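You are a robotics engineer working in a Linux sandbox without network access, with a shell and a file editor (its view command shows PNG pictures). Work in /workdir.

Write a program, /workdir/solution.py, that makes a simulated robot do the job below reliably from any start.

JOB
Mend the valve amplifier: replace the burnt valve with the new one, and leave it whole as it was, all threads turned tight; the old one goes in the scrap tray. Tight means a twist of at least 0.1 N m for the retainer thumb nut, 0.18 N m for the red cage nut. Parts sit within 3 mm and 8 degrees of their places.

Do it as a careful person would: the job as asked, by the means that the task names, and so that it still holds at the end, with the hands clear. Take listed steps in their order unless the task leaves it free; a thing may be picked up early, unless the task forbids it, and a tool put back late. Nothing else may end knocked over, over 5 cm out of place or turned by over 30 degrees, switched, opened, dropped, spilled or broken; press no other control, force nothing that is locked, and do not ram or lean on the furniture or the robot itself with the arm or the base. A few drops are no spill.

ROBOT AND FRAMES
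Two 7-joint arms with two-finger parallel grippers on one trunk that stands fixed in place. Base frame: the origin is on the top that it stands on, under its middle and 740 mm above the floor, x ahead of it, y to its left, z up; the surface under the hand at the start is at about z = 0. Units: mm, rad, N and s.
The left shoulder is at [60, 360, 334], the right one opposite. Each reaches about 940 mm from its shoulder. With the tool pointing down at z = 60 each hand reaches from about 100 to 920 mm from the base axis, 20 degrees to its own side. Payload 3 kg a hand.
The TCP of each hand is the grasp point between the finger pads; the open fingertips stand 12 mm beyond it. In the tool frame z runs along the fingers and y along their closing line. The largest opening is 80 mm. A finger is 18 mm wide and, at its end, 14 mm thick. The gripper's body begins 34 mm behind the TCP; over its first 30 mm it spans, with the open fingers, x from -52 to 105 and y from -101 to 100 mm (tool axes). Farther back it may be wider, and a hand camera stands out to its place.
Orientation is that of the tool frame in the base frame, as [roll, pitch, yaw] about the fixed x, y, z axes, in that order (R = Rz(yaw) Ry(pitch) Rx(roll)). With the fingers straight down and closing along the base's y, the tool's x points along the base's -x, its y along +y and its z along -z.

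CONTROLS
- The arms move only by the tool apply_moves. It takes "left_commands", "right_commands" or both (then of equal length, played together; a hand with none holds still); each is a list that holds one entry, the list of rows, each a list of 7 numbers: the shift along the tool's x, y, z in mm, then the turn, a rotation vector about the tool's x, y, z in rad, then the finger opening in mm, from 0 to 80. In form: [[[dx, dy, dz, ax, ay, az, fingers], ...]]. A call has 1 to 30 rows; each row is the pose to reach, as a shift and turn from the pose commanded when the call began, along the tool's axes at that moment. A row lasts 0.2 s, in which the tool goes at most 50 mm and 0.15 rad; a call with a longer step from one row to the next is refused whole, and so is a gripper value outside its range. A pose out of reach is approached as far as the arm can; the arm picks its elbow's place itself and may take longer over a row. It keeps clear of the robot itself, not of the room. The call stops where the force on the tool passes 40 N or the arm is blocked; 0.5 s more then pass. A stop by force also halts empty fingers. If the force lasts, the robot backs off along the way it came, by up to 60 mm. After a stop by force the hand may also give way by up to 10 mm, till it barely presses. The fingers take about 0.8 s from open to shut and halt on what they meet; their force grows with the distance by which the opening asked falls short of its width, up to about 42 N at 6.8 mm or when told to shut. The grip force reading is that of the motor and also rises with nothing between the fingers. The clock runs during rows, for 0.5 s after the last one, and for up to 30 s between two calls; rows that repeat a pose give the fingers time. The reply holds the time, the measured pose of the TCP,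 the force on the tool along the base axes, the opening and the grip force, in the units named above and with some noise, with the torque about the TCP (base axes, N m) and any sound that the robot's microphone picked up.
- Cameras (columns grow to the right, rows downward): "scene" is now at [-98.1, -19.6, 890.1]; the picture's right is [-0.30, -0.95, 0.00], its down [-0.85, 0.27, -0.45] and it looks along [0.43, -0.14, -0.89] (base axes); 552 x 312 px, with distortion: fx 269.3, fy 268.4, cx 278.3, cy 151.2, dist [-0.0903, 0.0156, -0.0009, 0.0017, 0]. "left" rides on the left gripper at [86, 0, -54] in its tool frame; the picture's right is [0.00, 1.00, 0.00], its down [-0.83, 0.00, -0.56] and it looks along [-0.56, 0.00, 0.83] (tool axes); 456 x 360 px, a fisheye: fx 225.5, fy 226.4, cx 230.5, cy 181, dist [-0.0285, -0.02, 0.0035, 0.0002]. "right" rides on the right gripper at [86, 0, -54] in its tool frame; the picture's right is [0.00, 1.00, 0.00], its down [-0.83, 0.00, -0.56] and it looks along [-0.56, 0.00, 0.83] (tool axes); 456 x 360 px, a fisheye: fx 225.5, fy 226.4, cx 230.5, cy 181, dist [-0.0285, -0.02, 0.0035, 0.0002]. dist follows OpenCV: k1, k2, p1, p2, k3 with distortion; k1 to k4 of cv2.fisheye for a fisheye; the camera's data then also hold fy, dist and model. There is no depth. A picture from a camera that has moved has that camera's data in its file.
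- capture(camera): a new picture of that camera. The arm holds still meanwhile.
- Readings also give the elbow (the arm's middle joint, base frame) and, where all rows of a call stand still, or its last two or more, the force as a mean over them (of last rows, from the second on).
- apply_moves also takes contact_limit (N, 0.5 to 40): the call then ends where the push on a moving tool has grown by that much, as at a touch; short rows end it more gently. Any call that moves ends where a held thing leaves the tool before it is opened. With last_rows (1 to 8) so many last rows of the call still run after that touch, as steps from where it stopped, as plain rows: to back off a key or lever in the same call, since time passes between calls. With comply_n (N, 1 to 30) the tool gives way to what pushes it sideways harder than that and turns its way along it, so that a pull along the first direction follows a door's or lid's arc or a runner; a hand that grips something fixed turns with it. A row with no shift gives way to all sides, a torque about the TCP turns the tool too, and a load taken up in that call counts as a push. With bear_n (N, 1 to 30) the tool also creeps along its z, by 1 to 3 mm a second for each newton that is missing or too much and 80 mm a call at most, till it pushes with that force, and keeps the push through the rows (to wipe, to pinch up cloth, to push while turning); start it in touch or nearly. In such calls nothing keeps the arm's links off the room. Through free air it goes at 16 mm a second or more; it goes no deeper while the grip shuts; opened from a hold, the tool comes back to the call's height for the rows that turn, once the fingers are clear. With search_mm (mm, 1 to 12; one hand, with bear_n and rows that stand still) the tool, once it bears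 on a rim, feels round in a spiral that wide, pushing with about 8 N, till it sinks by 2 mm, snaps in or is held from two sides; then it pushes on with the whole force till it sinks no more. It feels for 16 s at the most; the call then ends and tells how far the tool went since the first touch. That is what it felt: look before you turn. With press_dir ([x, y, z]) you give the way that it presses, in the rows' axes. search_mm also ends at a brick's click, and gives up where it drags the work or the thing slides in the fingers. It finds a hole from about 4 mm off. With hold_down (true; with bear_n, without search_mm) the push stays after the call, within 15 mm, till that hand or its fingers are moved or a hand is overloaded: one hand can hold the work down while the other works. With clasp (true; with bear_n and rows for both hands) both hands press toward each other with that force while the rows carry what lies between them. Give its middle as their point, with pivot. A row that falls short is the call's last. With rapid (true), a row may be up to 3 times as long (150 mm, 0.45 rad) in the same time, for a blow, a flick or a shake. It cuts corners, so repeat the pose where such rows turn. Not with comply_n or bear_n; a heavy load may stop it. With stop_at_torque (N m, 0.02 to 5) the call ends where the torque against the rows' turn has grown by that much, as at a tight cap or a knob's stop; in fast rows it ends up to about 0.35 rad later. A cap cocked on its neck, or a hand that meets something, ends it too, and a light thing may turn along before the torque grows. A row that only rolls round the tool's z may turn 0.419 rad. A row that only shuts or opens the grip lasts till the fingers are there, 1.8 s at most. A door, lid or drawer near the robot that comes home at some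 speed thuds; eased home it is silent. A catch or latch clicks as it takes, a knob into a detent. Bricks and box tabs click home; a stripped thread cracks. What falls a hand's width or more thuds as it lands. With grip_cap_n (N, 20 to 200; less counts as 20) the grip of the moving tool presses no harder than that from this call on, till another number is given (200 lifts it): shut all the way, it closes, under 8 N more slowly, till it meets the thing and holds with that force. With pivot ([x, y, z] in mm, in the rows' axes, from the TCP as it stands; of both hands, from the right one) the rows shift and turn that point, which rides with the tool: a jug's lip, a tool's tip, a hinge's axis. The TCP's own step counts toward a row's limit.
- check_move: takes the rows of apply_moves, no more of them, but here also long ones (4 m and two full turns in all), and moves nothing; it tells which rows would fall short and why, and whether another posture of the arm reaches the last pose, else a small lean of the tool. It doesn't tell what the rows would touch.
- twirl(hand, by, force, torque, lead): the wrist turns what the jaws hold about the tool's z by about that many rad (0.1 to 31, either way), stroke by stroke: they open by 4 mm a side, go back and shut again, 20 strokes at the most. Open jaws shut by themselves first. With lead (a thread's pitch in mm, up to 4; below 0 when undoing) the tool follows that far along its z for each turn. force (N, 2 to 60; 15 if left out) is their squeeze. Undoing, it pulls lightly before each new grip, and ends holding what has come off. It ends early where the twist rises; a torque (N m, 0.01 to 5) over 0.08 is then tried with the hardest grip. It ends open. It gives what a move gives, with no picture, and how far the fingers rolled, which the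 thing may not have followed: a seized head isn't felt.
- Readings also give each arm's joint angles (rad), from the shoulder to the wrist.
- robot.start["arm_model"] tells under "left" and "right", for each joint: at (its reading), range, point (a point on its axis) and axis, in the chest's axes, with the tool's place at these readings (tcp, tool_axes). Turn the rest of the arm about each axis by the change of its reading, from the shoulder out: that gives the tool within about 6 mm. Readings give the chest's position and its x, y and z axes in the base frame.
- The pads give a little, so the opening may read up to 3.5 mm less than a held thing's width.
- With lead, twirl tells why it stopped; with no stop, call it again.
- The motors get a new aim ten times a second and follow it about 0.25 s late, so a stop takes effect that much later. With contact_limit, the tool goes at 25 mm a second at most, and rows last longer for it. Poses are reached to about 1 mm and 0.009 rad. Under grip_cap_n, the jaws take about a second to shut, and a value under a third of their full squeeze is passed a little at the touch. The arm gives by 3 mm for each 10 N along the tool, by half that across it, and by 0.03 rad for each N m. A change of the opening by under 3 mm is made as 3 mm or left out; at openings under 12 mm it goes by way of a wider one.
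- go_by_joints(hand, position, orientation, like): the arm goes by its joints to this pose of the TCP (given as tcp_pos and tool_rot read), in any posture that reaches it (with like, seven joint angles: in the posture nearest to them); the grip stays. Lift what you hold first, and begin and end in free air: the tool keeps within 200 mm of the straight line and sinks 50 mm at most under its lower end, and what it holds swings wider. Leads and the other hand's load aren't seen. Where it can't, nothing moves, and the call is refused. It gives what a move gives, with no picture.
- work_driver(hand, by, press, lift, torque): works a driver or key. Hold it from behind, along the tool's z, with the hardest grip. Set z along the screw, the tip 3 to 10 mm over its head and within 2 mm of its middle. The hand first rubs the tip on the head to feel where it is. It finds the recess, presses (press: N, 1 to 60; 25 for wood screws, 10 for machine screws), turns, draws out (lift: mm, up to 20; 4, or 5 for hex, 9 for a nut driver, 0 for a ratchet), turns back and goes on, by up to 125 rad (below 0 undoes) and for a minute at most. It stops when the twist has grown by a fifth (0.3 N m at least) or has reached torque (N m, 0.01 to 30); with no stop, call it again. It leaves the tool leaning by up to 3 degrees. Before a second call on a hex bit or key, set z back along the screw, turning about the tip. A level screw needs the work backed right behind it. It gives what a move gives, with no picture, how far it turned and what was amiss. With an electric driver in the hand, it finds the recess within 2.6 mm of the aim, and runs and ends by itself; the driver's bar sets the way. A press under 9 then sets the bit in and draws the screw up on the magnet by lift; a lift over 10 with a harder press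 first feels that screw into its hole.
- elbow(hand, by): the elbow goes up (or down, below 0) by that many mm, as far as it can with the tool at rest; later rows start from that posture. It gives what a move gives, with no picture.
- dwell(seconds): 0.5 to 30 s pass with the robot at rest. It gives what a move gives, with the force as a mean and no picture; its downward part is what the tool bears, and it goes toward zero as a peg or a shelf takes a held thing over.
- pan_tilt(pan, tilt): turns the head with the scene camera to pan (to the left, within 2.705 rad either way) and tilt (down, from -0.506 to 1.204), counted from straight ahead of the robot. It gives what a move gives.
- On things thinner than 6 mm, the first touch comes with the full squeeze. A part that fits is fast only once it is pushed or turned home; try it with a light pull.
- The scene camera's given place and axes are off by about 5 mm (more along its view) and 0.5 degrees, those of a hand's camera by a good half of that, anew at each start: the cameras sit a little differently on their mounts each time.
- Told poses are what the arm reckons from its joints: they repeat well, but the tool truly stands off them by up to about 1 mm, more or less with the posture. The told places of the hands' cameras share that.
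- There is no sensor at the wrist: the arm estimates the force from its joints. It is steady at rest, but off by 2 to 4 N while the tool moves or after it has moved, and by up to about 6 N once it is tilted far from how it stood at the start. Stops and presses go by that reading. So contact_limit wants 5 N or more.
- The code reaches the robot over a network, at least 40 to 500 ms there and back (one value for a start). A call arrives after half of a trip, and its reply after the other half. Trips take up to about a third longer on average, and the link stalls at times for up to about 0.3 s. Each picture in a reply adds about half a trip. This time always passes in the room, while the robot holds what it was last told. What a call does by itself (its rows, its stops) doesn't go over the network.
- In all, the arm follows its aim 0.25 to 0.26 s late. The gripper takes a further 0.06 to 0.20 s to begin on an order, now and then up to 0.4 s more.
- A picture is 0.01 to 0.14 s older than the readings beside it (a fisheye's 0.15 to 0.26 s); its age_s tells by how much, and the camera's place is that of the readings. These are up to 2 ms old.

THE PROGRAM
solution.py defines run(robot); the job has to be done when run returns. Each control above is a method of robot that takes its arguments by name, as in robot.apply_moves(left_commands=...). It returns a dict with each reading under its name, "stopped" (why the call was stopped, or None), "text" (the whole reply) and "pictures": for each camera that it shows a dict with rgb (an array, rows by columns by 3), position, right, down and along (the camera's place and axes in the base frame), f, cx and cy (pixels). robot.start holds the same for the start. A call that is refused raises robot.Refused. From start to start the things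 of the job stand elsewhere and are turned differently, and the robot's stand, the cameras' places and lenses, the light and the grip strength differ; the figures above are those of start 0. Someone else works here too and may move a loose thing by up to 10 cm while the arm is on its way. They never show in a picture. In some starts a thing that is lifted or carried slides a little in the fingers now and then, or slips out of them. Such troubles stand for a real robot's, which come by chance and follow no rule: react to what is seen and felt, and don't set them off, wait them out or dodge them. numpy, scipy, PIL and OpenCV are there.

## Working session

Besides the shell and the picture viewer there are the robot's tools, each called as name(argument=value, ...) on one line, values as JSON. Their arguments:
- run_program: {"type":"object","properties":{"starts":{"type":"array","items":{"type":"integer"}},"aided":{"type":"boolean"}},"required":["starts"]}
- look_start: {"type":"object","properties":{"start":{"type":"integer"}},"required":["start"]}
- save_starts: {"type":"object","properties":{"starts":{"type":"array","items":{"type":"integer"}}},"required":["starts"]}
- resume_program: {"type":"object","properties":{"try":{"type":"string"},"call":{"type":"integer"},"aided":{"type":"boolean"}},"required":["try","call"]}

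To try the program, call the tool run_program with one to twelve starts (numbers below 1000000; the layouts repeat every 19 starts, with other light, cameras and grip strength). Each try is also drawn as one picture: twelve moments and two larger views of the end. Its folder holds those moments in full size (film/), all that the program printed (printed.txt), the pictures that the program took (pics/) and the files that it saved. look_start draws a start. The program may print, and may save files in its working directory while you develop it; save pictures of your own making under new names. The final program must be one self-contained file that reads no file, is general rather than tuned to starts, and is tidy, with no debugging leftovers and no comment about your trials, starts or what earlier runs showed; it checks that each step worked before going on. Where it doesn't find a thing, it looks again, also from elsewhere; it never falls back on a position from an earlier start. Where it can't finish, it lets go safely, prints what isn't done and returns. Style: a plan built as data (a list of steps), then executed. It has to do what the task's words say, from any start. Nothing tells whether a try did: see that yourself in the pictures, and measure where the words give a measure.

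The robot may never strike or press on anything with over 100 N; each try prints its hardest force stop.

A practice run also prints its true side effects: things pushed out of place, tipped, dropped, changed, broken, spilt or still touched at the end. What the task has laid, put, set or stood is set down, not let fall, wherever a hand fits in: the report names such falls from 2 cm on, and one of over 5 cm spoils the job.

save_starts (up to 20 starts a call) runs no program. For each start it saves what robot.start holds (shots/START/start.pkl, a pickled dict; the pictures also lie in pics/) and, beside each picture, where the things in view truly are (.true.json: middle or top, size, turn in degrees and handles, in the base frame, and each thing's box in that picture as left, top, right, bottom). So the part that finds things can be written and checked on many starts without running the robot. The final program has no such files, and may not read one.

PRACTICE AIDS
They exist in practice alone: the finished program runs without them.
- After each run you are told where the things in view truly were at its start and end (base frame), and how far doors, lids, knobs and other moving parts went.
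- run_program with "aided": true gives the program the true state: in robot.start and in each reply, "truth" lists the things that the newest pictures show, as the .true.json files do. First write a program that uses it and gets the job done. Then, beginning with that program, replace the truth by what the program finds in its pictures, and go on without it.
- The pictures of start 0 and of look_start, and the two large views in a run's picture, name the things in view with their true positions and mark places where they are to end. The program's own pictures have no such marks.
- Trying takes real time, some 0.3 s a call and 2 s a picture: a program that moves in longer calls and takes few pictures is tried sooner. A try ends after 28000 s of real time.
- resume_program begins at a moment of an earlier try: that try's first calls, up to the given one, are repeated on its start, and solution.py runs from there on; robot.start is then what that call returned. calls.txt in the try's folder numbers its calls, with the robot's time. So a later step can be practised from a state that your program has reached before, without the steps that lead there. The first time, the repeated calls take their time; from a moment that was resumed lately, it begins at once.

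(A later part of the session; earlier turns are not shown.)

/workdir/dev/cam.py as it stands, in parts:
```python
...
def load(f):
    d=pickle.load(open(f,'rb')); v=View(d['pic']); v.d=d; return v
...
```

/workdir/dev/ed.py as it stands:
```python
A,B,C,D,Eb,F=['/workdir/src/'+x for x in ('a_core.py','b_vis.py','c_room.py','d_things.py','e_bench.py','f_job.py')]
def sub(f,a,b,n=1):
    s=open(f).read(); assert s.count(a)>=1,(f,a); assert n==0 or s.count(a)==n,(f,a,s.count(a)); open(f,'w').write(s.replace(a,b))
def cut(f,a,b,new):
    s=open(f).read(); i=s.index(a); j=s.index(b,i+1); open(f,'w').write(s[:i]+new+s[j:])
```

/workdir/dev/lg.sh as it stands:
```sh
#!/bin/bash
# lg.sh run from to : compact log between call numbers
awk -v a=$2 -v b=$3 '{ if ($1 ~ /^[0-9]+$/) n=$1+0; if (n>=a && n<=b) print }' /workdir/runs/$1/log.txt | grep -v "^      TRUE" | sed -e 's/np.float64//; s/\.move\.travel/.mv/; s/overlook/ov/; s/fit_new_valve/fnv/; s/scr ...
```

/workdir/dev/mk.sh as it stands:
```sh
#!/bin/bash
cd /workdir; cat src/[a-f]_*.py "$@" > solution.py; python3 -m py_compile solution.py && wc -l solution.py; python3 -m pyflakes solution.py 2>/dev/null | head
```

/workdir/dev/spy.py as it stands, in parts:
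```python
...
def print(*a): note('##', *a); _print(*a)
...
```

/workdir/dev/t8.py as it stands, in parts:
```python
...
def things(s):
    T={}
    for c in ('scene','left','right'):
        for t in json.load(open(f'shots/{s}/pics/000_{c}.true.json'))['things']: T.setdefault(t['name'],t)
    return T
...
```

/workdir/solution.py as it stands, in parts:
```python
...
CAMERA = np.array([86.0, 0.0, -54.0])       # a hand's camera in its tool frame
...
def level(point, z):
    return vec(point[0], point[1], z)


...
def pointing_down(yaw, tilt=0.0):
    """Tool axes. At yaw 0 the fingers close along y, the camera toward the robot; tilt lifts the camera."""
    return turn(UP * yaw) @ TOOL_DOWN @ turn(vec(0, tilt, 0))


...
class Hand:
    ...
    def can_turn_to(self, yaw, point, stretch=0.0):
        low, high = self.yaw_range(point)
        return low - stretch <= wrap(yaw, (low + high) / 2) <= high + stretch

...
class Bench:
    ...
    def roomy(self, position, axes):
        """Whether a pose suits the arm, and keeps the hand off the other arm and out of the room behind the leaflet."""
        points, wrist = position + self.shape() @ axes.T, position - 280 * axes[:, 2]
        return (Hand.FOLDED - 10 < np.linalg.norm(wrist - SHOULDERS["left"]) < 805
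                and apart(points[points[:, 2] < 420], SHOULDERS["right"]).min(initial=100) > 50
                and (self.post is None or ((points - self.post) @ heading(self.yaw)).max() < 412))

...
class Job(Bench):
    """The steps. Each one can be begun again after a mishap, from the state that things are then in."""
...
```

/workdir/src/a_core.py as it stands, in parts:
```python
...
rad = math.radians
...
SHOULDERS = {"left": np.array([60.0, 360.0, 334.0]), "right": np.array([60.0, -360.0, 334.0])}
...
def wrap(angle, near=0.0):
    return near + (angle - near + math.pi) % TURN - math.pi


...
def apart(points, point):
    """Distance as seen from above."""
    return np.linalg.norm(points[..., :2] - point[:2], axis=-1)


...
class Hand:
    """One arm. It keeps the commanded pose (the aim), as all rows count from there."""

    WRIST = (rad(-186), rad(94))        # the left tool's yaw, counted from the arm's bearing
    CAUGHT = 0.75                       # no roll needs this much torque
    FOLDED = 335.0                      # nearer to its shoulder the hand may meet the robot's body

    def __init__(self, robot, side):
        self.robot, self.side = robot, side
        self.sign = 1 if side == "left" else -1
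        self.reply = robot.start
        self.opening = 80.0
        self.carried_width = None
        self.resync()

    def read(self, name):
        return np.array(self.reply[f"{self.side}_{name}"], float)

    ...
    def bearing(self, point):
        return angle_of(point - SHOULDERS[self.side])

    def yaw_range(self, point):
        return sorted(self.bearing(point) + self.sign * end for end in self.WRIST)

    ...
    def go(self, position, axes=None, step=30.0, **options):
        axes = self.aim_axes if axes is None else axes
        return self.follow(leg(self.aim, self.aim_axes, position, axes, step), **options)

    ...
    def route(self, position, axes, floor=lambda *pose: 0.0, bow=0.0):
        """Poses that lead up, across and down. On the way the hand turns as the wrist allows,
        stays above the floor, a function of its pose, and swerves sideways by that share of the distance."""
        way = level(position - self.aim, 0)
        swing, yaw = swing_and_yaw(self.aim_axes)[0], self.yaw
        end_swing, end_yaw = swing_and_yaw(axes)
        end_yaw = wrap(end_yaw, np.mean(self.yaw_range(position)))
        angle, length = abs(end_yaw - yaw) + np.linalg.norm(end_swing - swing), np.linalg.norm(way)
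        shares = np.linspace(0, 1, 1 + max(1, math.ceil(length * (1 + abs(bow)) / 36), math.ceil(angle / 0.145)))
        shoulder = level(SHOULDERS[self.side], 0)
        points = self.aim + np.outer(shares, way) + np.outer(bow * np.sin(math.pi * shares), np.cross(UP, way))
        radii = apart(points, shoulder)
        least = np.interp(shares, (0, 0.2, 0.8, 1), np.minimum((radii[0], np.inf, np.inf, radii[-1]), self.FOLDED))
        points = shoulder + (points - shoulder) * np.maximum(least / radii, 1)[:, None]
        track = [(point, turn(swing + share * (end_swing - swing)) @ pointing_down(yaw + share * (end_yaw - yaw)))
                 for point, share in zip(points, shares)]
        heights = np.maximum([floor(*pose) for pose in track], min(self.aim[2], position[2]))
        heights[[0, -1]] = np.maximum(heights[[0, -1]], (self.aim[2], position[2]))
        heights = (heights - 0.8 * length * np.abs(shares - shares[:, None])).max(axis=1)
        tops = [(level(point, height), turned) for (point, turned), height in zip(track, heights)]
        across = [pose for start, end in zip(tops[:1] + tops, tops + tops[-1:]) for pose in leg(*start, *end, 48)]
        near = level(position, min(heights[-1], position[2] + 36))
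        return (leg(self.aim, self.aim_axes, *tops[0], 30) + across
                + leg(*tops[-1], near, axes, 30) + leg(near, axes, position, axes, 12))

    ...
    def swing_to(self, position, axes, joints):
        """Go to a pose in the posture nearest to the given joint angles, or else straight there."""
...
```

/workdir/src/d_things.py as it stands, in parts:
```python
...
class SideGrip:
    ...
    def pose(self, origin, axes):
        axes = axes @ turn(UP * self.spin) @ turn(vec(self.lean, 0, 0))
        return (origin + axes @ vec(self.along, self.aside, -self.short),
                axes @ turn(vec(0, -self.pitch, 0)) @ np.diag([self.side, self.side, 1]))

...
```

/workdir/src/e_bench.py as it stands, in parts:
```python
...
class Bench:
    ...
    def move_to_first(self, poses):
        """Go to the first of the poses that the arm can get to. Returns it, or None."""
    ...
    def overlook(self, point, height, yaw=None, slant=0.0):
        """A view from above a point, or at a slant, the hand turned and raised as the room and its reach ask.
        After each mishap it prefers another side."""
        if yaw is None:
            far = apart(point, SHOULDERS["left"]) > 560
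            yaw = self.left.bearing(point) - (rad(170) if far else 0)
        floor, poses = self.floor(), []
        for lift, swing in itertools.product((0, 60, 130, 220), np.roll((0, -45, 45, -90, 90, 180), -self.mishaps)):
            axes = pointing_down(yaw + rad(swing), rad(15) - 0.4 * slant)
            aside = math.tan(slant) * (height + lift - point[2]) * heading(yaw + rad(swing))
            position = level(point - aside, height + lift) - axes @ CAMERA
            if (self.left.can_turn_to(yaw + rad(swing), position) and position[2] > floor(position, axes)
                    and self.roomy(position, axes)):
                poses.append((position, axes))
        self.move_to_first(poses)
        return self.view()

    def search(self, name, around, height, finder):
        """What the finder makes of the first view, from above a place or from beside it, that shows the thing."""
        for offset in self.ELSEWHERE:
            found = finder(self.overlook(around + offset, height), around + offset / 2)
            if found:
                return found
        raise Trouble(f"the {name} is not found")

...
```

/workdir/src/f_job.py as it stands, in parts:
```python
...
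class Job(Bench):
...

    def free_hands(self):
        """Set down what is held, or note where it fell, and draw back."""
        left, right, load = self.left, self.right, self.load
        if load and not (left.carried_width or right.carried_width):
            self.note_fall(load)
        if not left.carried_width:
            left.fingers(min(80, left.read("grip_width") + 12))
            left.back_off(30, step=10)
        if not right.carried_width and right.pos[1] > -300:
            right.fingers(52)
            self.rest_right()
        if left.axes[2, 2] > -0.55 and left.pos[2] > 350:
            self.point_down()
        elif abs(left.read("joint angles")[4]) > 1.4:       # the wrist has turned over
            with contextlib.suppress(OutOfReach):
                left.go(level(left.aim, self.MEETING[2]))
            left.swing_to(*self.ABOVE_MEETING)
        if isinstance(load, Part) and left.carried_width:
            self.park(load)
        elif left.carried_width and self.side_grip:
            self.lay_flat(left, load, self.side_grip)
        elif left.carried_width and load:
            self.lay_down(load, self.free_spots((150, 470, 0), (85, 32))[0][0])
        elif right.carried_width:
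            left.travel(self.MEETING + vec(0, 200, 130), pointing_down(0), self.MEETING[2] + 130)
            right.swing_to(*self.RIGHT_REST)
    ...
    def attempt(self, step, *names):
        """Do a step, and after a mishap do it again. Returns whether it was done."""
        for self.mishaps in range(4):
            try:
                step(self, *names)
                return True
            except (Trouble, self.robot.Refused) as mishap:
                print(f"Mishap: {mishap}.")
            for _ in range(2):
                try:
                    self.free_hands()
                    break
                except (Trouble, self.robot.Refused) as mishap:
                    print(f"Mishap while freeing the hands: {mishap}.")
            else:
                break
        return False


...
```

```bash
cd /workdir && dev/lg.sh 038_start106 236 250 230; dev/lg.sh 038_start106 296 345 230; python3 - <<'E'
import pickle
s=pickle.load(open('shots/0/start.pkl','rb')) if __import__('os').path.exists('shots/0/start.pkl') else None
import json
print(json.dumps(s['arm_model']['left'],default=lambda x:x.tolist())[:2500])
E
```

```text
236 t444 undo.turn_nut.grip.fingers L [253.8 -71.9 159.0] yaw -147 F [-0.4 1.7 0.7] Tz -0.02 w 15.8 44.0 q [0.5 0.1 0.7 2.5 -0.1 0.6 -1.3] ez642 cap200  
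237 t446 undo.turn_nut.roll_to L [254.0 -72.0 159.1] yaw -35 F [-1.4 1.0 2.4] Tz 0.05 w 15.8 43.9 q [0.6 0.1 0.5 2.5 -0.1 0.6 0.6] ez642   
238 t447 undo.comes_up L [254.1 -71.9 162.1] yaw -35 F [0.2 0.5 -1.0] Tz -0.13 w 15.8 43.8 q [0.6 0.1 0.5 2.5 -0.1 0.6 0.6] ez643   
239 t449 undo.comes_up.feel L [254.1 -71.8 171.1] yaw -35 F [0.4 0.9 -1.1] Tz 0.06 w 15.8 44.3 q [0.6 0.1 0.5 2.5 -0.0 0.6 0.6] ez646 CL8  
240 t450 undo.lift L [254.1 -71.8 180.3] yaw -35 F [-0.7 0.5 -1.6] Tz 0.03 w 15.8 44.2 q [0.6 0.0 0.5 2.5 -0.0 0.6 0.6] ez648   
242 t456 undo.park.move_to_first L [526.2 388.1 41.5] yaw 89 F [0.6 0.0 -0.8] Tz -0.08 w 15.8 43.9 q [-0.1 0.4 -0.0 2.5 0.0 0.3 1.5] ez596   
243 t459 undo.park.feel L [527.1 387.9 18.4] yaw 89 F [0.5 -0.5 0.8] Tz 0.01 w 15.8 43.7 q [-0.1 0.5 -0.0 2.5 0.0 0.2 1.5] ez581 CL8 STOP row 11 touch
      TEXT left joints allow a turn about the tool's z of: [5.934 -1.396] | stopped in row 11 touch
244 t460 undo.park.release.fingers L [527.1 387.8 18.4] yaw 89 F [0.3 -0.6 0.7] Tz 0.01 w 27.8 0.0 q [-0.1 0.5 -0.0 2.5 0.0 0.2 1.5] ez581   
245 t461 undo.park.release.back_off L [526.3 388.0 38.3] yaw 89 F [0.2 1.1 -1.4] Tz 0.05 w 27.8 0.0 q [-0.0 0.4 -0.0 2.5 0.0 0.3 1.5] ez594   
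247 t467 undo.locate.glance_at.ov.move_to_first L [488.0 389.7 99.1] yaw -58 tilt 8 F [-0.5 -0.3 -0.8] Tz 0.03 w 27.8 0.1 q [-0.5 0.1 0.4 2.7 -0.2 0.1 -0.9] ez635   
248 t471 undo.locate.glance_at.ov.move_to_first L [455.8 390.7 119.4] yaw 180 tilt 15 F [-0.5 -0.9 -1.4] Tz -0.02 w 27.8 0.1 q [-1.4 0.1 1.2 2.9 -0.6 0.0 -2.8] ez647   
249 undo.locate.glance_at.ov PIC left [525.0 390.0 194.0]
   > sightings ('inner thumb nut' [[527.2 387.2 13.5]])
STEP 249 undo inner thumb nut True
296 t565 fnv.pick_up.lv.seek.views_round.ov.move_to_first L [272.3 -223.8 310.3] yaw -70 tilt 15 F [-1.6 0.3 -0.3] Tz -0.03 w 43.9 0.0 q [-1.2 -0.6 2.2 1.5 0.4 1.6 -0.3] ez566   
297 fnv.pick_up.lv.seek.views_round.ov PIC left [249.0 -160.0 386.0]
299 t571 fnv.pick_up.lv.seek.views_round.ov.move_to_first L [226.3 -201.4 311.2] yaw 144 tilt 10 F [-0.8 0.6 -1.5] Tz -0.04 w 43.9 0.1 q [-1.1 -0.1 2.3 2.1 0.0 0.8 -2.5] ez645   
300 t573 fnv.pick_up.lv.seek.views_round.ov.move_to_first L [217.7 -197.9 310.9] yaw 117 tilt 15 F [0.6 1.3 -1.8] Tz -0.05 w 43.9 0.0 q [-1.0 -0.0 2.3 2.2 -0.1 0.7 -2.9] ez650   
301 fnv.pick_up.lv.seek.views_round.ov PIC left [250.0 -260.0 386.0]
303 t575 fnv.pick_up.lv.seek.views_round.ov.move_to_first L [238.7 -149.5 310.6] yaw 121 tilt 15 F [-0.4 0.4 -1.9] Tz -0.15 w 43.9 0.1 q [-1.2 0.1 2.4 2.3 -0.2 0.7 -2.8] ez656   
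304 fnv.pick_up.lv.seek.views_round.ov PIC left [274.0 -210.0 386.0]
   > find_loose ('new valve' 160 (0.87) [340.8 -276.6 15.0] 98 'aspect' 0 'ground' 0.0)
306 t582 fnv.pick_up.lv.seek.examine.views_round.ov.move_to_first L [312.4 -174.5 248.2] yaw -95 tilt 11 F [-2.3 0.4 -1.3] Tz -0.01 w 43.9 0.1 q [-1.2 -0.2 2.3 2.1 0.4 0.8 -0.9] ez627   
307 t587 fnv.pick_up.lv.seek.examine.views_round.ov.move_to_first L [378.4 -197.1 140.8] yaw 34 tilt 15 F [-0.2 -0.3 0.3] Tz -0.11 w 43.9 0.1 q [-1.4 -0.8 2.3 1.8 1.0 1.1 1.0] ez528   
308 fnv.pick_up.lv.seek.examine.views_round.ov PIC left [321.0 -236.0 215.0]
310 t592 fnv.pick_up.lv.seek.examine.views_round.ov.move_to_first L [328.9 -229.2 145.2] yaw -110 tilt 11 F [0.6 0.7 -1.4] Tz -0.09 w 43.9 0.2 q [-1.4 -0.6 2.5 1.9 0.7 0.7 -1.3] ez560   
311 t597 fnv.pick_up.lv.seek.examine.views_round.ov.move_to_first L [285.4 -259.2 140.7] yaw 121 tilt 15 F [-1.2 -1.1 0.0] Tz 0.0 w 43.9 0.1 q [-1.4 -0.6 2.6 2.0 0.5 0.5 -3.3] ez560   
312 fnv.pick_up.lv.seek.examine.views_round.ov PIC left [322.0 -319.0 215.0]
313 fnv.pick_up.lv.seek.examine.views_round.ov.move_to_first.way_to.reaches CHECK left hand would fall short: row 6 7 (row 6: the arm would meet the other arm; short by 7.0 mm and 0.209 rad; another posture of the arm reaches the 
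314 fnv.pick_up.lv.seek.examine.views_round.ov.move_to_first.way_to.reaches CHECK left hand would fall short: row 5 6 7 (row 5: the arm would meet the other arm; short by 4.0 mm and 0.122 rad; another posture of the arm reaches th
315 fnv.pick_up.lv.seek.examine.views_round.ov.move_to_first.way_to.reaches CHECK left hand would fall short: row 5 6 7 (row 5: the arm would meet the other arm; short by 8.0 mm and 0.244 rad; another posture of the arm reaches th
317 t600 fnv.pick_up.lv.seek.examine.views_round.ov.move_to_first L [302.6 -219.0 200.2] yaw 124 tilt 15 F [-1.5 0.2 -1.1] Tz 0.01 w 43.9 0.1 q [-1.3 -0.4 2.4 2.1 0.4 0.5 -3.2] ez601   
318 fnv.pick_up.lv.seek.examine.views_round.ov PIC left [342.0 -277.0 275.0]
   > find_loose ('new valve' 40 (0.97) [340.1 -276.6 15.0] 97 'aspect' 0 'ground' 0.0)
   > find_loose ('new valve' 4 (0.98) [339.8 -276.4 15.0] 96 'aspect' 0 'ground' 0.0)
324 t608 fnv.pick_up.draw_out.outer.approach.move L [345.1 -290.4 134.4] yaw -91 tilt 8 F [-0.9 0.0 0.8] Tz -0.08 w 39.8 0.2 q [-1.4 -1.0 2.3 1.5 0.9 1.1 -0.9] ez473   
325 t610 fnv.pick_up.draw_out.outer.approach.move L [347.1 -294.2 51.5] yaw -84 tilt 8 F [0.2 -0.1 -0.2] Tz -0.02 w 39.8 0.1 q [-1.4 -1.1 2.4 1.4 1.0 1.1 -0.8] ez427   
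   > approach (23 1 0 8 (3.5) 0)
326 t612 fnv.pick_up.draw_out.settle L [347.3 -293.8 52.0] yaw -84 tilt 8 F [-1.1 -1.7 0.1] Tz 0.04 w 39.8 0.1 q [-1.4 -1.1 2.4 1.4 1.0 1.1 -0.8] ez427   
327 t613 fnv.pick_up.draw_out.settle L [347.0 -294.1 51.4] yaw -84 tilt 8 F [-0.8 0.6 -0.2] Tz 0.14 w 39.8 0.0 q [-1.4 -1.1 2.4 1.4 1.0 1.1 -0.8] ez427   
328 t617 fnv.pick_up.draw_out.feel L [342.2 -295.3 19.0] yaw -84 tilt 8 F [-0.5 -0.4 -0.7] Tz 0.08 w 39.8 0.1 q [-1.5 -1.1 2.4 1.4 1.0 1.0 -0.8] ez408 CL8  
329 t618 fnv.pick_up.draw_out.fingers L [342.3 -295.4 19.2] yaw -84 tilt 8 F [-0.4 -0.5 -0.5] Tz 0.09 w 31.1 17.0 q [-1.5 -1.1 2.4 1.4 1.0 1.0 -0.8] ez408 cap20  
330 t621 fnv.pick_up.draw_out.feel L [370.4 -291.8 20.3] yaw -84 tilt 8 F [0.2 0.2 -2.0] Tz 0.06 w 31.1 17.2 q [-1.5 -1.2 2.4 1.3 1.0 1.1 -0.8] ez401 CL12  
331 t622 fnv.pick_up.draw_out.release.fingers L [370.2 -291.9 20.3] yaw -84 tilt 8 F [0.3 0.2 -2.0] Tz 0.06 w 40.1 0.1 q [-1.5 -1.2 2.4 1.3 1.0 1.1 -0.8] ez401   
332 t623 fnv.pick_up.draw_out.release.back_off L [374.1 -290.4 49.0] yaw -84 tilt 8 F [-2.2 0.8 -2.0] Tz -0.11 w 40.1 0.0 q [-1.5 -1.1 2.4 1.4 1.0 1.1 -0.8] ez417   
334 t628 fnv.pick_up.lv.seek.examine.views_round.ov.move_to_first L [403.1 -191.4 140.5] yaw 36 tilt 15 F [-2.6 0.5 -1.1] Tz 0.11 w 40.1 0.1 q [-1.3 -0.9 2.0 1.7 1.2 1.2 0.9] ez491   
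335 fnv.pick_up.lv.seek.examine.views_round.ov PIC left [348.0 -233.0 215.0]
337 t634 fnv.pick_up.lv.seek.examine.views_round.ov.move_to_first L [354.1 -226.1 145.4] yaw -108 tilt 11 F [0.4 0.5 -1.4] Tz -0.14 w 40.1 0.0 q [-1.3 -0.7 2.3 1.9 1.0 0.8 -1.4] ez532   
338 t638 fnv.pick_up.lv.seek.examine.views_round.ov.move_to_first L [309.5 -257.2 140.1] yaw 123 tilt 15 F [0.4 0.8 -1.3] Tz 0.07 w 40.1 0.0 q [-1.4 -0.6 2.6 1.9 0.6 0.5 -3.3] ez553   
339 fnv.pick_up.lv.seek.examine.views_round.ov PIC left [348.0 -316.0 215.0]
341 t641 fnv.pick_up.lv.seek.examine.views_round.ov.move_to_first L [326.9 -217.7 140.2] yaw 126 tilt 15 F [0.0 -1.7 -1.6] Tz -0.02 w 40.1 0.1 q [-1.4 -0.5 2.5 2.1 0.6 0.4 -3.3] ez569   
342 fnv.pick_up.lv.seek.examine.views_round.ov PIC left [368.0 -274.0 215.0]
   > find_loose ('new valve' 40 (0.97) [368.9 -273.4 15.0] 97 'aspect' 0 'ground' 0.0)
   > find_loose ('new valve' 4 (0.97) [369.0 -273.8 15.0] 97 'aspect' 0 'ground' 0.0)
{"at": [0.48677, 0.12235, 0.06178, 1.86925, -0.00698, 1.15244, 0.55135], "range": [[-2.86234, 2.86234], [-1.72788, 1.72788], [-2.86234, 2.86234], [0.10472, 3.03687], [-2.86234, 2.86234], [-0.57596, 3.12414], [-3.64774, 2.07694]], "point": [[60.0, 360.0, 0.0], [60.0, 360.0, 0.0], [94.1, 342.0, 313.7], [164.0, 299.2, 303.6], [491.6, 98.5, 222.1], [491.6, 98.5, 222.1], [566.3, 52.4, 115.0]], "axis": [[0.0, 0.0, -1.0], [0.4678, 0.8838, 0.0], [-0.1079, 0.0571, -0.9925], [0.521, 0.8535, -0.0075], [-0.7775, 0.4783, 0.4083], [0.5235, 0.8521, -0.0012], [0.0025, -0.0001, 1.0]], "slides": [false, false, false, false, false, false, false], "tcp": [566.0, 52.5, 15.0], "tool_axes": [[-1.0, -0.0005, 0.0025], [-0.0005, 1.0, 0.0001], [-0.0025, 0.0001, -1.0]]}
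```

```bash
cd /workdir && python3 - <<'E'
import glob,re
for run in sorted(glob.glob('runs/0[23]*_*')):
    try: L=open(run+'/log.txt').read().splitlines()
    except: continue
    n=fl=0; ez=[]; q5=0
    for l in L:
        m=re.search(r" L \[(.*?)\] .* tilt (\d+) .*q \[(.*?)\] ez(\d+)",l)
        if m:
            q=[float(x) for x in m[3].split(',')]; p=[float(x) for x in m[1].split(',')]
            if int(m[2])<20 and p[2]<200:
                n+=1; fl+=abs(q[2])>1.9; ez.append(int(m[4])); q5=max(q5,abs(q[4]))
    if n>60: print(run[5:],n,'flipped',fl,'min ez',min(ez),'max q5',q5)
E
```

```text
036_start39 63 flipped 21 min ez 571 max q5 1.4
038_start106 440 flipped 37 min ez 376 max q5 1.2
```

```bash
cd /workdir && python3 - <<'E'
import glob,re
for run in sorted(glob.glob('runs/0[23]*_*')):
    try: L=open(run+'/log.txt').read().splitlines()
    except: continue
    n=fl=0; ez=[]; q5=0
    for l in L:
        m=re.search(r" L \[(.*?)\] .*tilt (\d+) .*q \[(.*?)\]",l)
        if m:
            q=[float(x) for x in m[3].split(',')]; p=[float(x) for x in m[1].split(',')]
            if int(m[2])<20 and p[2]<200:
                n+=1; fl+=abs(q[2])>1.9; q5=max(q5,abs(q[4]))
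    if n>60: print(run[5:],n,'flipped',fl,'max q5',q5)
E
grep -m2 " L \[" runs/031_start39/log.txt
```

```text
036_start39 63 flipped 21 max q5 1.4
038_start106 440 flipped 37 max q5 1.2
4 t11 find_amplifier.overlook.move_to_first L [317.5, 111.2, 335.3] yaw 0 tilt 15 F [1.1, -1.8, -2.3] Tz -0.01 w 80.0 0.1   
7 t16 find_amplifier.move_to_first L [312.6, 146.3, 225.1] yaw 28 tilt 15 F [0.7, -2.0, 0.9] Tz 0.26 w 80.0 0.1   
```

```bash
cd /workdir && cp -r src dev/old/src_038 && python3 - <<'E'
import sys; sys.path.insert(0,'dev')
from ed import *
sub(Eb,'''        After each mishap it prefers another side."""
        if yaw is None:
            far = apart(point, SHOULDERS["left"]) > 560
            yaw = self.left.bearing(point) - (rad(170) if far else 0)
        floor, poses = self.floor(), []
''','''        It would rather rise than roll the long way round, and after each mishap it prefers another side."""
        if yaw is None:
            far = apart(point, SHOULDERS["left"]) > 560
            yaw = self.left.bearing(point) - (rad(170) if far else 0)
        floor, poses, middle = self.floor(), [], np.mean(self.left.yaw_range(point))
''')
sub(Eb,'''                poses.append((position, axes))
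        self.move_to_first(poses)
''','''                long_way = abs(wrap(yaw + rad(swing), middle) - wrap(yaw, middle)) > rad(150)
                poses.append((lift + 140 * long_way, position, axes))
        self.move_to_first(pose[1:] for pose in sorted(poses, key=lambda pose: pose[0]))
''')
E
grep -n "def overlook" -A20 src/e_bench.py; cat dev/t54.py; cat dev/fake.py | head -60
```

```text
89:    def overlook(self, point, height, yaw=None, slant=0.0):
90-        """A view from above a point, or at a slant, the hand turned and raised as the room and its reach ask.
91-        It would rather rise than roll the long way round, and after each mishap it prefers another side."""
92-        if yaw is None:
93-            far = apart(point, SHOULDERS["left"]) > 560
94-            yaw = self.left.bearing(point) - (rad(170) if far else 0)
95-        floor, poses, middle = self.floor(), [], np.mean(self.left.yaw_range(point))
96-        for lift, swing in itertools.product((0, 60, 130, 220), np.roll((0, -45, 45, -90, 90, 180), -self.mishaps)):
97-            axes = pointing_down(yaw + rad(swing), rad(15) - 0.4 * slant)
98-            aside = math.tan(slant) * (height + lift - point[2]) * heading(yaw + rad(swing))
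99-            position = level(point - aside, height + lift) - axes @ CAMERA
100-            if (self.left.can_turn_to(yaw + rad(swing), position) and position[2] > floor(position, axes)
101-                    and self.roomy(position, axes)):
102-                long_way = abs(wrap(yaw + rad(swing), middle) - wrap(yaw, middle)) > rad(150)
103-                poses.append((lift + 140 * long_way, position, axes))
104-        self.move_to_first(pose[1:] for pose in sorted(poses, key=lambda pose: pose[0]))
105-        return self.view()
106-
107-    def search(self, name, around, height, finder):
108-        """What the finder makes of the first view, from above a place or from beside it, that shows the thing."""
109-        for offset in self.ELSEWHERE:
src=open("dev/t45.py").read(); exec(src[:src.index("\ndef sim(")])
# usage: t54.py name aspect step [layouts]
NAME,ASP,STEP=sys.argv[1],int(sys.argv[2]),int(sys.argv[3]); KS=eval(sys.argv[4]) if len(sys.argv)>4 else [11]
def setup(k):
    J=parked(k); J.way_to=lambda pos,ax: [1] if J.roomy(pos,ax) else None
    J.new.fitted=True
    if NAME!='red cage nut':
        for n in ('red cage nut','cage'): put(J,J.parts[n])
    return J
JS={k:setup(k) for k in KS}
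def sim(a):
    x,y=a; rng=random.Random(x*1000+y); J=JS[rng.choice(KS)]; p=J.parts[NAME]; asp=p.aspects[ASP]; yaw=rng.uniform(0,TURN)*(asp.span>0)
    on=-43<x<130 and -126<y<121; ground=52.0 if on else 0.0; pos=J.at(x,y)
    p.lying=level(pos,ground+p.height),yaw; p.astray=True
    obs=J.obstacles(but=p); near=obs[(obs[:,2]>ground+8)&(obs[:,2]<ground+30)]
    sp=pos+np.linspace(-.5,.5,9)[:,None]*(p.size[0]-p.size[1])*heading(yaw)
    inside=any(x0<x<x1 and y0<y<y1 for x0,x1,y0,y1 in ((-12,12,28,90),(80,120,-85,-30),(78,122,31,103),(-14,14,-79,-51))) or (NAME=='red cage nut' and abs(x)<28 and abs(y)<113)
    if inside or (len(near) and off_line(near,sp[0],sp[-1]).min()<p.size[1]/2): return ' '
    got={}
    J.close_on=lambda *a,**kw:None; J.lift=lambda *a:None; J.park=lambda *a:None; J.turn_over=lambda *a:None
    J.approach=lambda frame,grip: got.update(g=grip)
    try: J.set_down_anew(p,Sighting(1,level(pos,ground+asp.height),yaw,asp))
    except Trouble: return 'X'
    return "r" if got["g"].aside else "." if on else ","
if __name__=='__main__':
    xs,ys=range(-64,141,STEP),range(-136,137,STEP); t0=time.time()
    with Pool(2) as P: out=P.map(sim,[(x,y) for x in xs for y in ys],chunksize=8)
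    for i,x in enumerate(xs): print('%4d'%x,' '.join(out[i*len(ys):(i+1)*len(ys)]))
    print(NAME,ASP,'fail',out.count('X'),'ok on',out.count('.'),'ok off',out.count(','),round(time.time()-t0),'s')
"""A stand-in robot without physics: only checks that a program's calls are well formed."""
import pickle, json, numpy as np, sys, os, math, copy
from scipy.spatial.transform import Rotation as Rot
class Refused(Exception): pass
class Fake:
    Refused=Refused
    def __init__(s,n):
        s.start=pickle.load(open(f'/workdir/shots/{n}/start.pkl','rb')); s.t=0
        s.start['truth']=sum((json.load(open(f'/workdir/shots/{n}/pics/000_{c}.true.json'))['things'] for c in ('scene','left','right')),[])
        s.st={k:v for k,v in s.start.items()}
    def apply_moves(s,left_commands=None,right_commands=None,**kw):
        for h,c in (('left',left_commands),('right',right_commands)):
            if c is None: continue
            rows=np.array(c[0]); assert 1<=len(rows)<=30,len(rows); prev=np.zeros(7); prevR=np.eye(3)
            p=np.array(s.st[h+'_tcp_pos']); R=Rot.from_euler('xyz',s.st[h+'_tool_rot']).as_matrix(); dq=0
            for r in rows:
                Rr=Rot.from_rotvec(r[3:6]).as_matrix(); d=Rot.from_matrix(prevR.T@Rr).as_rotvec(); dq+=d[2]
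                assert np.linalg.norm(r[:3]-prev[:3])<=50.01,rows
                assert np.linalg.norm(d)<=0.1501 or (np.linalg.norm(d[:2])<1e-6 and abs(d[2])<=0.419),(d,rows)
                prev=r; prevR=Rr
            s.t+=len(rows)*.2+.7; sg=1 if h=='left' else -1; p2=p+R@r[:3]
            az=lambda p: math.atan2(p[1]-360*sg,p[0]-60)
            q=list(s.st[h+'_joint angles']); q[6]+=sg*(-dq-(az(p2)-az(p))); s.st[h+'_joint angles']=q
            if not -3.65<q[6]<2.08: print('WRIST',h,q[6])
            s.st[h+'_tcp_pos']=np.round(p2,1).tolist(); s.st[h+'_tool_rot']=Rot.from_matrix(R@Rr).as_euler('xyz').tolist(); s.st[h+'_grip_width']=r[6]
        s.st['t']=round(s.t,1); return dict(s.st)
    def capture(s,camera): return {k:s.st[k] for k in ('pictures','truth','stopped')}
    def dwell(s,seconds): return dict(s.st)
    def go_by_joints(s,hand,position,orientation,like=None):
        s.st[hand+'_tcp_pos']=list(position); s.st[hand+'_tool_rot']=list(orientation); s.st[hand+'_joint angles']=list(like); return dict(s.st)
if __name__=='__main__':
    n=int(sys.argv[1]); os.makedirs(f'/tmp/start{n}',exist_ok=True); os.chdir(f'/tmp/start{n}'); sys.path.insert(0,'/workdir')
    import solution; solution.run(Fake(n))
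```

```bash
cd /workdir && dev/mk.sh >/dev/null && cat > /tmp/q1.py <<'E'
import sys,pickle; sys.path.insert(0,'/workdir')
from solution import *
st=pickle.load(open('/workdir/runs/038_start106/s0249.pkl','rb'))
class R: start=pickle.load(open('/workdir/shots/0/start.pkl','rb'))
J=Job(R); things=st.pop('things'); st.pop('table'); J.__dict__.update(st)
for t in (*J.parts.values(),J.burnt,J.new): t.__dict__.update(things[t.name])
J.left.opening=28
p=J.parts['inner thumb nut']; top,yaw=p.lying; print(top,np.degrees(yaw),J.post,np.degrees(J.yaw))
L=J.leaflets; print('leaflet',L.min(0),L.max(0), apart(L,top).min())
for q in J.parts.values(): print(q.name,q.lying)
floor=J.floor(); height=top[2]+110+0.6*18
for lift in (0,60,130):
  for swing in (0,-45,45,-90,90,180):
    axes=pointing_down(yaw+rad(swing),rad(15)); position=level(top,height+lift)-axes@CAMERA
    print(lift,swing,J.left.can_turn_to(yaw+rad(swing),position),round(position[2]),round(floor(position,axes)),J.roomy(position,axes))
E
python3 /tmp/q1.py
```

```text
[527.18479465 387.17979169  13.5       ] 89.30078103079067 [254.98203128 -38.71781363   0.        ] -0.44294990538611495
leaflet [ 448.18985351 -486.17740224    2.        ] [606.97933915 218.221011   265.        ] 169.00153108326285
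cage (array([489.14042416, 502.18839943, 109.        ]), np.float64(0.0016654915836913035))
retainer None
red cage nut (array([383.29300596, 435.20653848,  17.3       ]), np.float64(-1.567353493601686))
outer thumb nut (array([401.31025086, 344.62514224,  13.5       ]), np.float64(-1.5785272610652816))
inner thumb nut (array([527.18479465, 387.17979169,  13.5       ]), np.float64(1.558592653589793))
0 0 True 60 141 True
0 -45 True 60 141 False
0 45 False 60 141 True
0 -90 True 60 100 False
0 90 True 60 100 True
0 180 True 60 195 True
60 0 True 120 141 True
60 -45 True 120 141 False
60 45 False 120 141 True
60 -90 True 120 100 False
60 90 True 120 100 True
60 180 True 120 195 True
130 0 True 190 141 True
130 -45 True 190 141 False
130 45 False 190 141 True
130 -90 True 190 100 False
130 90 True 190 100 True
130 180 True 190 195 True
```

```bash
cd /workdir && cp dev/old/src_038/e_bench.py src/ && python3 - <<'E'
import re
L=open('runs/038_start106/log.txt').read().splitlines()
last=None
for l in L:
    m=re.search(r"^(\d+) t\d+ (\S+) L \[(.*?)\] yaw (\S+).*q \[(.*?)\] ez(\d+)",l)
    if m:
        q=[float(x) for x in m[5].split(',')]
        if last is None or abs(q[2]-last)>0.35: print(m[1],m[2][-40:],m[3],m[4],q,m[6]); last=q[2]
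E
```

```text
4 find_amplifier.overlook.move_to_first 318.1, -30.2, 335.6 -0 [0.6, -0.2, 0.3, 2.2, 0.3, 1.3, 0.8] 659
29 look_round.overlook.move_to_first 462.0, 325.9, 385.9 -5 [0.1, -0.3, -0.1, 2.2, -0.0, 1.5, 0.0] 660
35 _thread.centre_on.overlook.move_to_first 303.5, -87.7, 243.4 -45 [0.6, 0.1, 0.4, 2.1, 0.0, 1.2, 0.3] 637
76 undo.park.move_to_first 382.9, 437.1, 40.0 -90 [-0.2, 0.2, 0.0, 2.9, 0.1, 0.0, -1.9] 627
81 .locate.glance_at.overlook.move_to_first 383.7, 367.9, 68.9 -90 [0.4, 0.1, -0.5, 2.9, -0.9, 0.3, -0.8] 644
84 lift_off.move 254.9, -39.0, 193.4 -90 [1.1, -0.1, -0.0, 2.6, -0.0, 0.7, -0.4] 655
92 lift_off.park.move_to_first 487.8, 502.2, 118.5 0 [0.4, 0.2, -0.7, 2.6, 0.2, 0.5, -0.5] 634
100 square_up.search.overlook.move_to_first 281.6, -167.9, 237.6 -67 [1.2, 0.3, -0.0, 1.8, 0.0, 1.2, -0.0] 608
107 undo.grip_on_thread.move 255.8, -134.6, 168.4 106 [0.8, 0.2, 0.4, 2.3, -0.1, 0.7, -3.2] 627
115 undo.turn_nut.roll_to 253.4, -134.4, 158.2 26 [1.4, 0.2, -0.2, 2.3, 0.1, 0.6, 1.6] 625
116 undo.turn_nut.wind_back 254.4, -134.5, 157.8 105 [0.8, 0.2, 0.4, 2.3, -0.2, 0.6, -3.1] 623
118 undo.turn_nut.roll_to 253.3, -134.1, 158.3 26 [1.3, 0.2, -0.1, 2.3, 0.0, 0.6, 1.6] 625
119 undo.turn_nut.wind_back 254.8, -135.0, 158.1 105 [0.8, 0.2, 0.4, 2.3, -0.2, 0.6, -3.1] 623
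121 undo.turn_nut.roll_to 253.3, -134.4, 158.6 26 [1.3, 0.2, -0.1, 2.3, 0.0, 0.6, 1.6] 625
122 undo.turn_nut.wind_back 254.7, -134.7, 158.2 105 [0.7, 0.2, 0.4, 2.3, -0.2, 0.6, -3.1] 623
124 undo.turn_nut.roll_to 253.7, -134.5, 158.5 26 [1.3, 0.2, -0.1, 2.3, 0.1, 0.6, 1.6] 625
125 undo.turn_nut.wind_back 254.3, -134.6, 158.1 105 [0.7, 0.2, 0.4, 2.3, -0.2, 0.6, -3.1] 623
127 undo.turn_nut.roll_to 253.6, -134.2, 158.6 26 [1.3, 0.2, -0.1, 2.3, 0.0, 0.6, 1.6] 625
128 undo.turn_nut.wind_back 254.0, -134.7, 158.1 105 [0.7, 0.3, 0.5, 2.3, -0.2, 0.7, -3.1] 622
130 undo.turn_nut.roll_to 253.4, -134.6, 158.9 26 [1.3, 0.2, -0.1, 2.3, 0.0, 0.6, 1.6] 625
133 undo.turn_nut.wind_back 254.0, -134.6, 157.8 105 [0.7, 0.3, 0.5, 2.3, -0.2, 0.7, -3.1] 622
135 undo.turn_nut.roll_to 253.4, -134.3, 158.5 26 [1.3, 0.2, -0.1, 2.3, 0.0, 0.6, 1.6] 625
138 undo.turn_nut.wind_back 254.4, -134.8, 158.1 105 [0.7, 0.3, 0.5, 2.3, -0.2, 0.7, -3.1] 622
140 undo.turn_nut.roll_to 253.8, -134.4, 158.8 26 [1.3, 0.2, -0.1, 2.3, 0.0, 0.6, 1.6] 625
150 .locate.glance_at.overlook.move_to_first 402.5, 401.0, 108.7 52 [0.4, -0.1, -0.6, 2.9, 0.4, 0.4, 0.4] 654
154 _thread.centre_on.overlook.move_to_first 303.1, -120.7, 216.5 -46 [1.0, 0.2, 0.0, 2.0, 0.1, 1.1, 0.2] 621
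174 undo.turn_nut.wind_back 255.3, -72.8, 158.7 -147 [0.8, 0.1, 0.4, 2.5, -0.0, 0.6, -1.4] 642
242 undo.park.move_to_first 526.2, 388.1, 41.5 89 [-0.1, 0.4, -0.0, 2.5, 0.0, 0.3, 1.5] 596
247 .locate.glance_at.overlook.move_to_first 488.0, 389.7, 99.1 -58 [-0.5, 0.1, 0.4, 2.7, -0.2, 0.1, -0.9] 635
248 .locate.glance_at.overlook.move_to_first 455.8, 390.7, 119.4 180 [-1.4, 0.1, 1.2, 2.9, -0.6, 0.0, -2.8] 647
251 lift_off.move 253.4, -103.5, 195.1 -90 [-1.3, -0.1, 2.5, 2.4, 0.1, 0.7, -0.5] 643
264 .locate.glance_at.overlook.move_to_first 463.4, 443.7, 147.4 89 [-1.7, -0.1, 1.5, 2.6, 0.5, 0.7, 0.9] 650
271 scrap_burnt_valve.pull_out.close_on.feel 254.6, -103.8, 122.3 -52 [-0.8, -0.6, 2.0, 2.3, 0.9, 0.7, -0.3] 575
275 valve.locate_tray.overlook.move_to_first 366.3, 201.7, 305.9 -27 [-0.4, -0.7, 0.8, 2.5, 0.4, 1.4, -0.4] 618
290 amine.views_round.overlook.move_to_first 341.1, 149.7, 140.2 -37 [-0.6, -0.2, 1.3, 2.7, 0.3, 0.8, -0.3] 646
296 .seek.views_round.overlook.move_to_first 272.3, -223.8, 310.3 -70 [-1.2, -0.6, 2.2, 1.5, 0.4, 1.6, -0.3] 566
311 amine.views_round.overlook.move_to_first 285.4, -259.2, 140.7 121 [-1.4, -0.6, 2.6, 2.0, 0.5, 0.5, -3.3] 560
334 amine.views_round.overlook.move_to_first 403.1, -191.4, 140.5 36 [-1.3, -0.9, 2.0, 1.7, 1.2, 1.2, 0.9] 491
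338 amine.views_round.overlook.move_to_first 309.5, -257.2, 140.1 123 [-1.4, -0.6, 2.6, 1.9, 0.6, 0.5, -3.3] 553
346 it_new_valve.pick_up.outer.approach.move 366.7, -267.4, 89.8 -90 [-1.4, -1.2, 2.2, 1.3, 0.8, 1.3, -0.8] 418
355 fit_new_valve.pick_up.move 449.4, 149.3, 459.7 -90 [-0.6, -0.6, 0.8, 2.1, 0.4, 1.5, -1.5] 626
370 it_new_valve.pick_up.point_down.swing_to 450.0, 149.8, 530.3 -180 [0.5, -0.3, 0.0, 1.9, 0.0, 1.6, -2.6] 659
394 fit_new_valve.plug_in.lower_onto.move 254.0, -103.6, 239.4 -53 [0.6, -0.0, 0.6, 2.3, 0.0, 0.8, 0.2] 651
411 .locate.glance_at.overlook.move_to_first 462.3, 440.7, 147.2 91 [-0.0, -0.0, -0.2, 2.6, 0.4, 0.6, 1.0] 651
422 put_back.lower_onto.move 262.8, -4.1, 207.0 -58 [0.9, -0.2, 0.2, 2.6, 0.1, 0.7, 0.0] 660
438 .locate.glance_at.overlook.move_to_first 388.9, 298.5, 120.0 55 [0.4, -0.1, -0.3, 2.9, 0.4, 0.3, 0.8] 658
471 do_up.turn_nut.roll_to 253.8, -134.6, 158.0 105 [0.8, 0.2, 0.4, 2.3, -0.1, 0.6, -3.2] 624
472 do_up.turn_nut.wind_back 255.1, -134.1, 157.6 26 [1.4, 0.2, -0.2, 2.3, 0.1, 0.6, 1.6] 624
474 do_up.turn_nut.roll_to 253.6, -133.6, 156.8 105 [0.8, 0.2, 0.4, 2.3, -0.1, 0.6, -3.2] 623
475 do_up.turn_nut.wind_back 254.5, -134.2, 157.8 26 [1.3, 0.2, -0.1, 2.3, 0.1, 0.6, 1.6] 625
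477 do_up.turn_nut.roll_to 253.4, -133.8, 156.9 105 [0.8, 0.2, 0.4, 2.3, -0.2, 0.6, -3.1] 623
478 do_up.turn_nut.wind_back 254.1, -134.2, 157.9 26 [1.3, 0.2, -0.1, 2.3, 0.0, 0.6, 1.6] 625
480 do_up.turn_nut.roll_to 253.5, -133.6, 157.3 105 [0.7, 0.2, 0.5, 2.3, -0.2, 0.6, -3.1] 623
481 do_up.turn_nut.wind_back 254.2, -134.1, 157.6 26 [1.4, 0.2, -0.2, 2.3, 0.1, 0.6, 1.6] 625
483 do_up.turn_nut.roll_to 253.7, -133.7, 157.3 105 [0.8, 0.2, 0.4, 2.3, -0.2, 0.6, -3.1] 623
484 do_up.turn_nut.wind_back 254.9, -133.7, 158.0 26 [1.3, 0.2, -0.1, 2.3, 0.0, 0.6, 1.6] 625
486 do_up.turn_nut.roll_to 253.4, -133.0, 157.2 105 [0.7, 0.2, 0.5, 2.3, -0.2, 0.6, -3.1] 623
487 do_up.turn_nut.wind_back 254.4, -133.8, 158.0 26 [1.3, 0.2, -0.1, 2.3, 0.1, 0.6, 1.6] 625
489 do_up.turn_nut.roll_to 253.1, -134.1, 157.6 -167 [0.9, 0.2, 0.3, 2.3, -0.1, 0.6, -1.6] 624
502 .locate.glance_at.overlook.move_to_first 459.4, 387.7, 120.3 179 [0.4, 0.0, -0.4, 2.9, 0.4, 0.0, -3.6] 649
505 do_up.start_thread.take.move 498.4, 386.5, 94.2 -34 [0.9, 0.3, -0.8, 2.6, 0.8, 0.3, -1.2] 621
515 do_up.start_thread.lower_onto.move 253.2, -71.6, 209.8 -34 [1.4, -0.0, -0.3, 2.5, -0.0, 0.7, 0.6] 653
546 do_up.turn_nut.roll_to 252.7, -72.4, 157.5 -147 [1.1, 0.1, 0.1, 2.5, -0.0, 0.6, -1.4] 642
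579 do_up.turn_nut.roll_to 253.0, -72.5, 156.9 -147 [0.7, 0.1, 0.5, 2.5, -0.1, 0.6, -1.4] 642
605 .locate.glance_at.overlook.move_to_first 489.1, 433.5, 278.5 -90 [0.1, -0.3, -0.2, 2.5, -0.4, 0.9, -1.4] 660
617 put_back.lower_onto.move 255.9, -38.4, 284.8 -91 [0.8, -0.3, 0.3, 2.5, 0.1, 0.9, -0.6] 659
629 .locate.glance_at.overlook.move_to_first 387.2, 365.8, 70.7 -90 [0.1, 0.1, -0.1, 2.9, -0.9, 0.3, -0.7] 644
641 do_up.start_thread.lower_onto.move 250.5, -38.2, 205.7 29 [0.1, -0.2, 1.0, 2.6, 0.3, 0.7, 1.4] 652
662 do_up.turn_nut.roll_to 253.5, -38.0, 180.6 110 [0.5, -0.1, 0.6, 2.6, 0.1, 0.6, -3.3] 654
663 do_up.turn_nut.wind_back 253.7, -37.9, 180.4 31 [0.1, -0.1, 1.0, 2.6, 0.1, 0.6, 1.5] 653
665 do_up.turn_nut.roll_to 253.2, -37.6, 179.4 110 [0.5, -0.1, 0.6, 2.6, 0.1, 0.6, -3.3] 654
666 do_up.turn_nut.wind_back 253.5, -38.0, 179.2 31 [0.1, -0.1, 1.0, 2.6, 0.1, 0.6, 1.6] 653
668 do_up.turn_nut.roll_to 253.5, -37.5, 178.1 110 [0.5, -0.1, 0.6, 2.6, 0.1, 0.6, -3.3] 653
```

```bash
cd /workdir && python3 - <<'E'
import sys; sys.path.insert(0,'dev')
from ed import *
sub(A,'''    FOLDED = 335.0                      # nearer to its shoulder the hand may meet the robot's body
''','''    FOLDED = 335.0                      # nearer to its shoulder the hand may meet the robot's body
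    ROLLING = 190.0                     # lower down near its shoulder a long roll swings the whole forearm round
''')
sub(A,'''        heights = np.maximum([floor(*pose) for pose in track], min(self.aim[2], position[2]))
''','''        heights = np.maximum([floor(*pose) for pose in track], min(self.aim[2], position[2]))
        if abs(end_yaw - yaw) > rad(100) and not self.carried_width:
            heights = np.maximum(heights, self.ROLLING * (radii < 560))
''')
sub(F,'''        elif abs(left.read("joint angles")[4]) > 1.4:       # the wrist has turned over
            with contextlib.suppress(OutOfReach):
                left.go(level(left.aim, self.MEETING[2]))
            left.swing_to(*self.ABOVE_MEETING)
''','''        elif abs(left.read("joint angles")[4]) > 1.4:       # the wrist has turned over
            self.untwist()
''')
sub(F,'''    def free_hands(self):
''','''    def untwist(self):
        """Raise the left hand and bring its arm back into the plain posture."""
        with contextlib.suppress(OutOfReach):
            self.left.go(level(self.left.aim, self.MEETING[2]))
        self.left.swing_to(*self.ABOVE_MEETING)

    def free_hands(self):
''')
sub(F,'''            try:
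                step(self, *names)
''','''            try:
                if abs(self.left.read("joint angles")[2]) > 1.15:       # the upper arm has turned over
                    self.untwist()
                step(self, *names)
''')
E
dev/mk.sh dev/spy.py; awk 'length>120' src/*.py
```

```text
2006 solution.py
```

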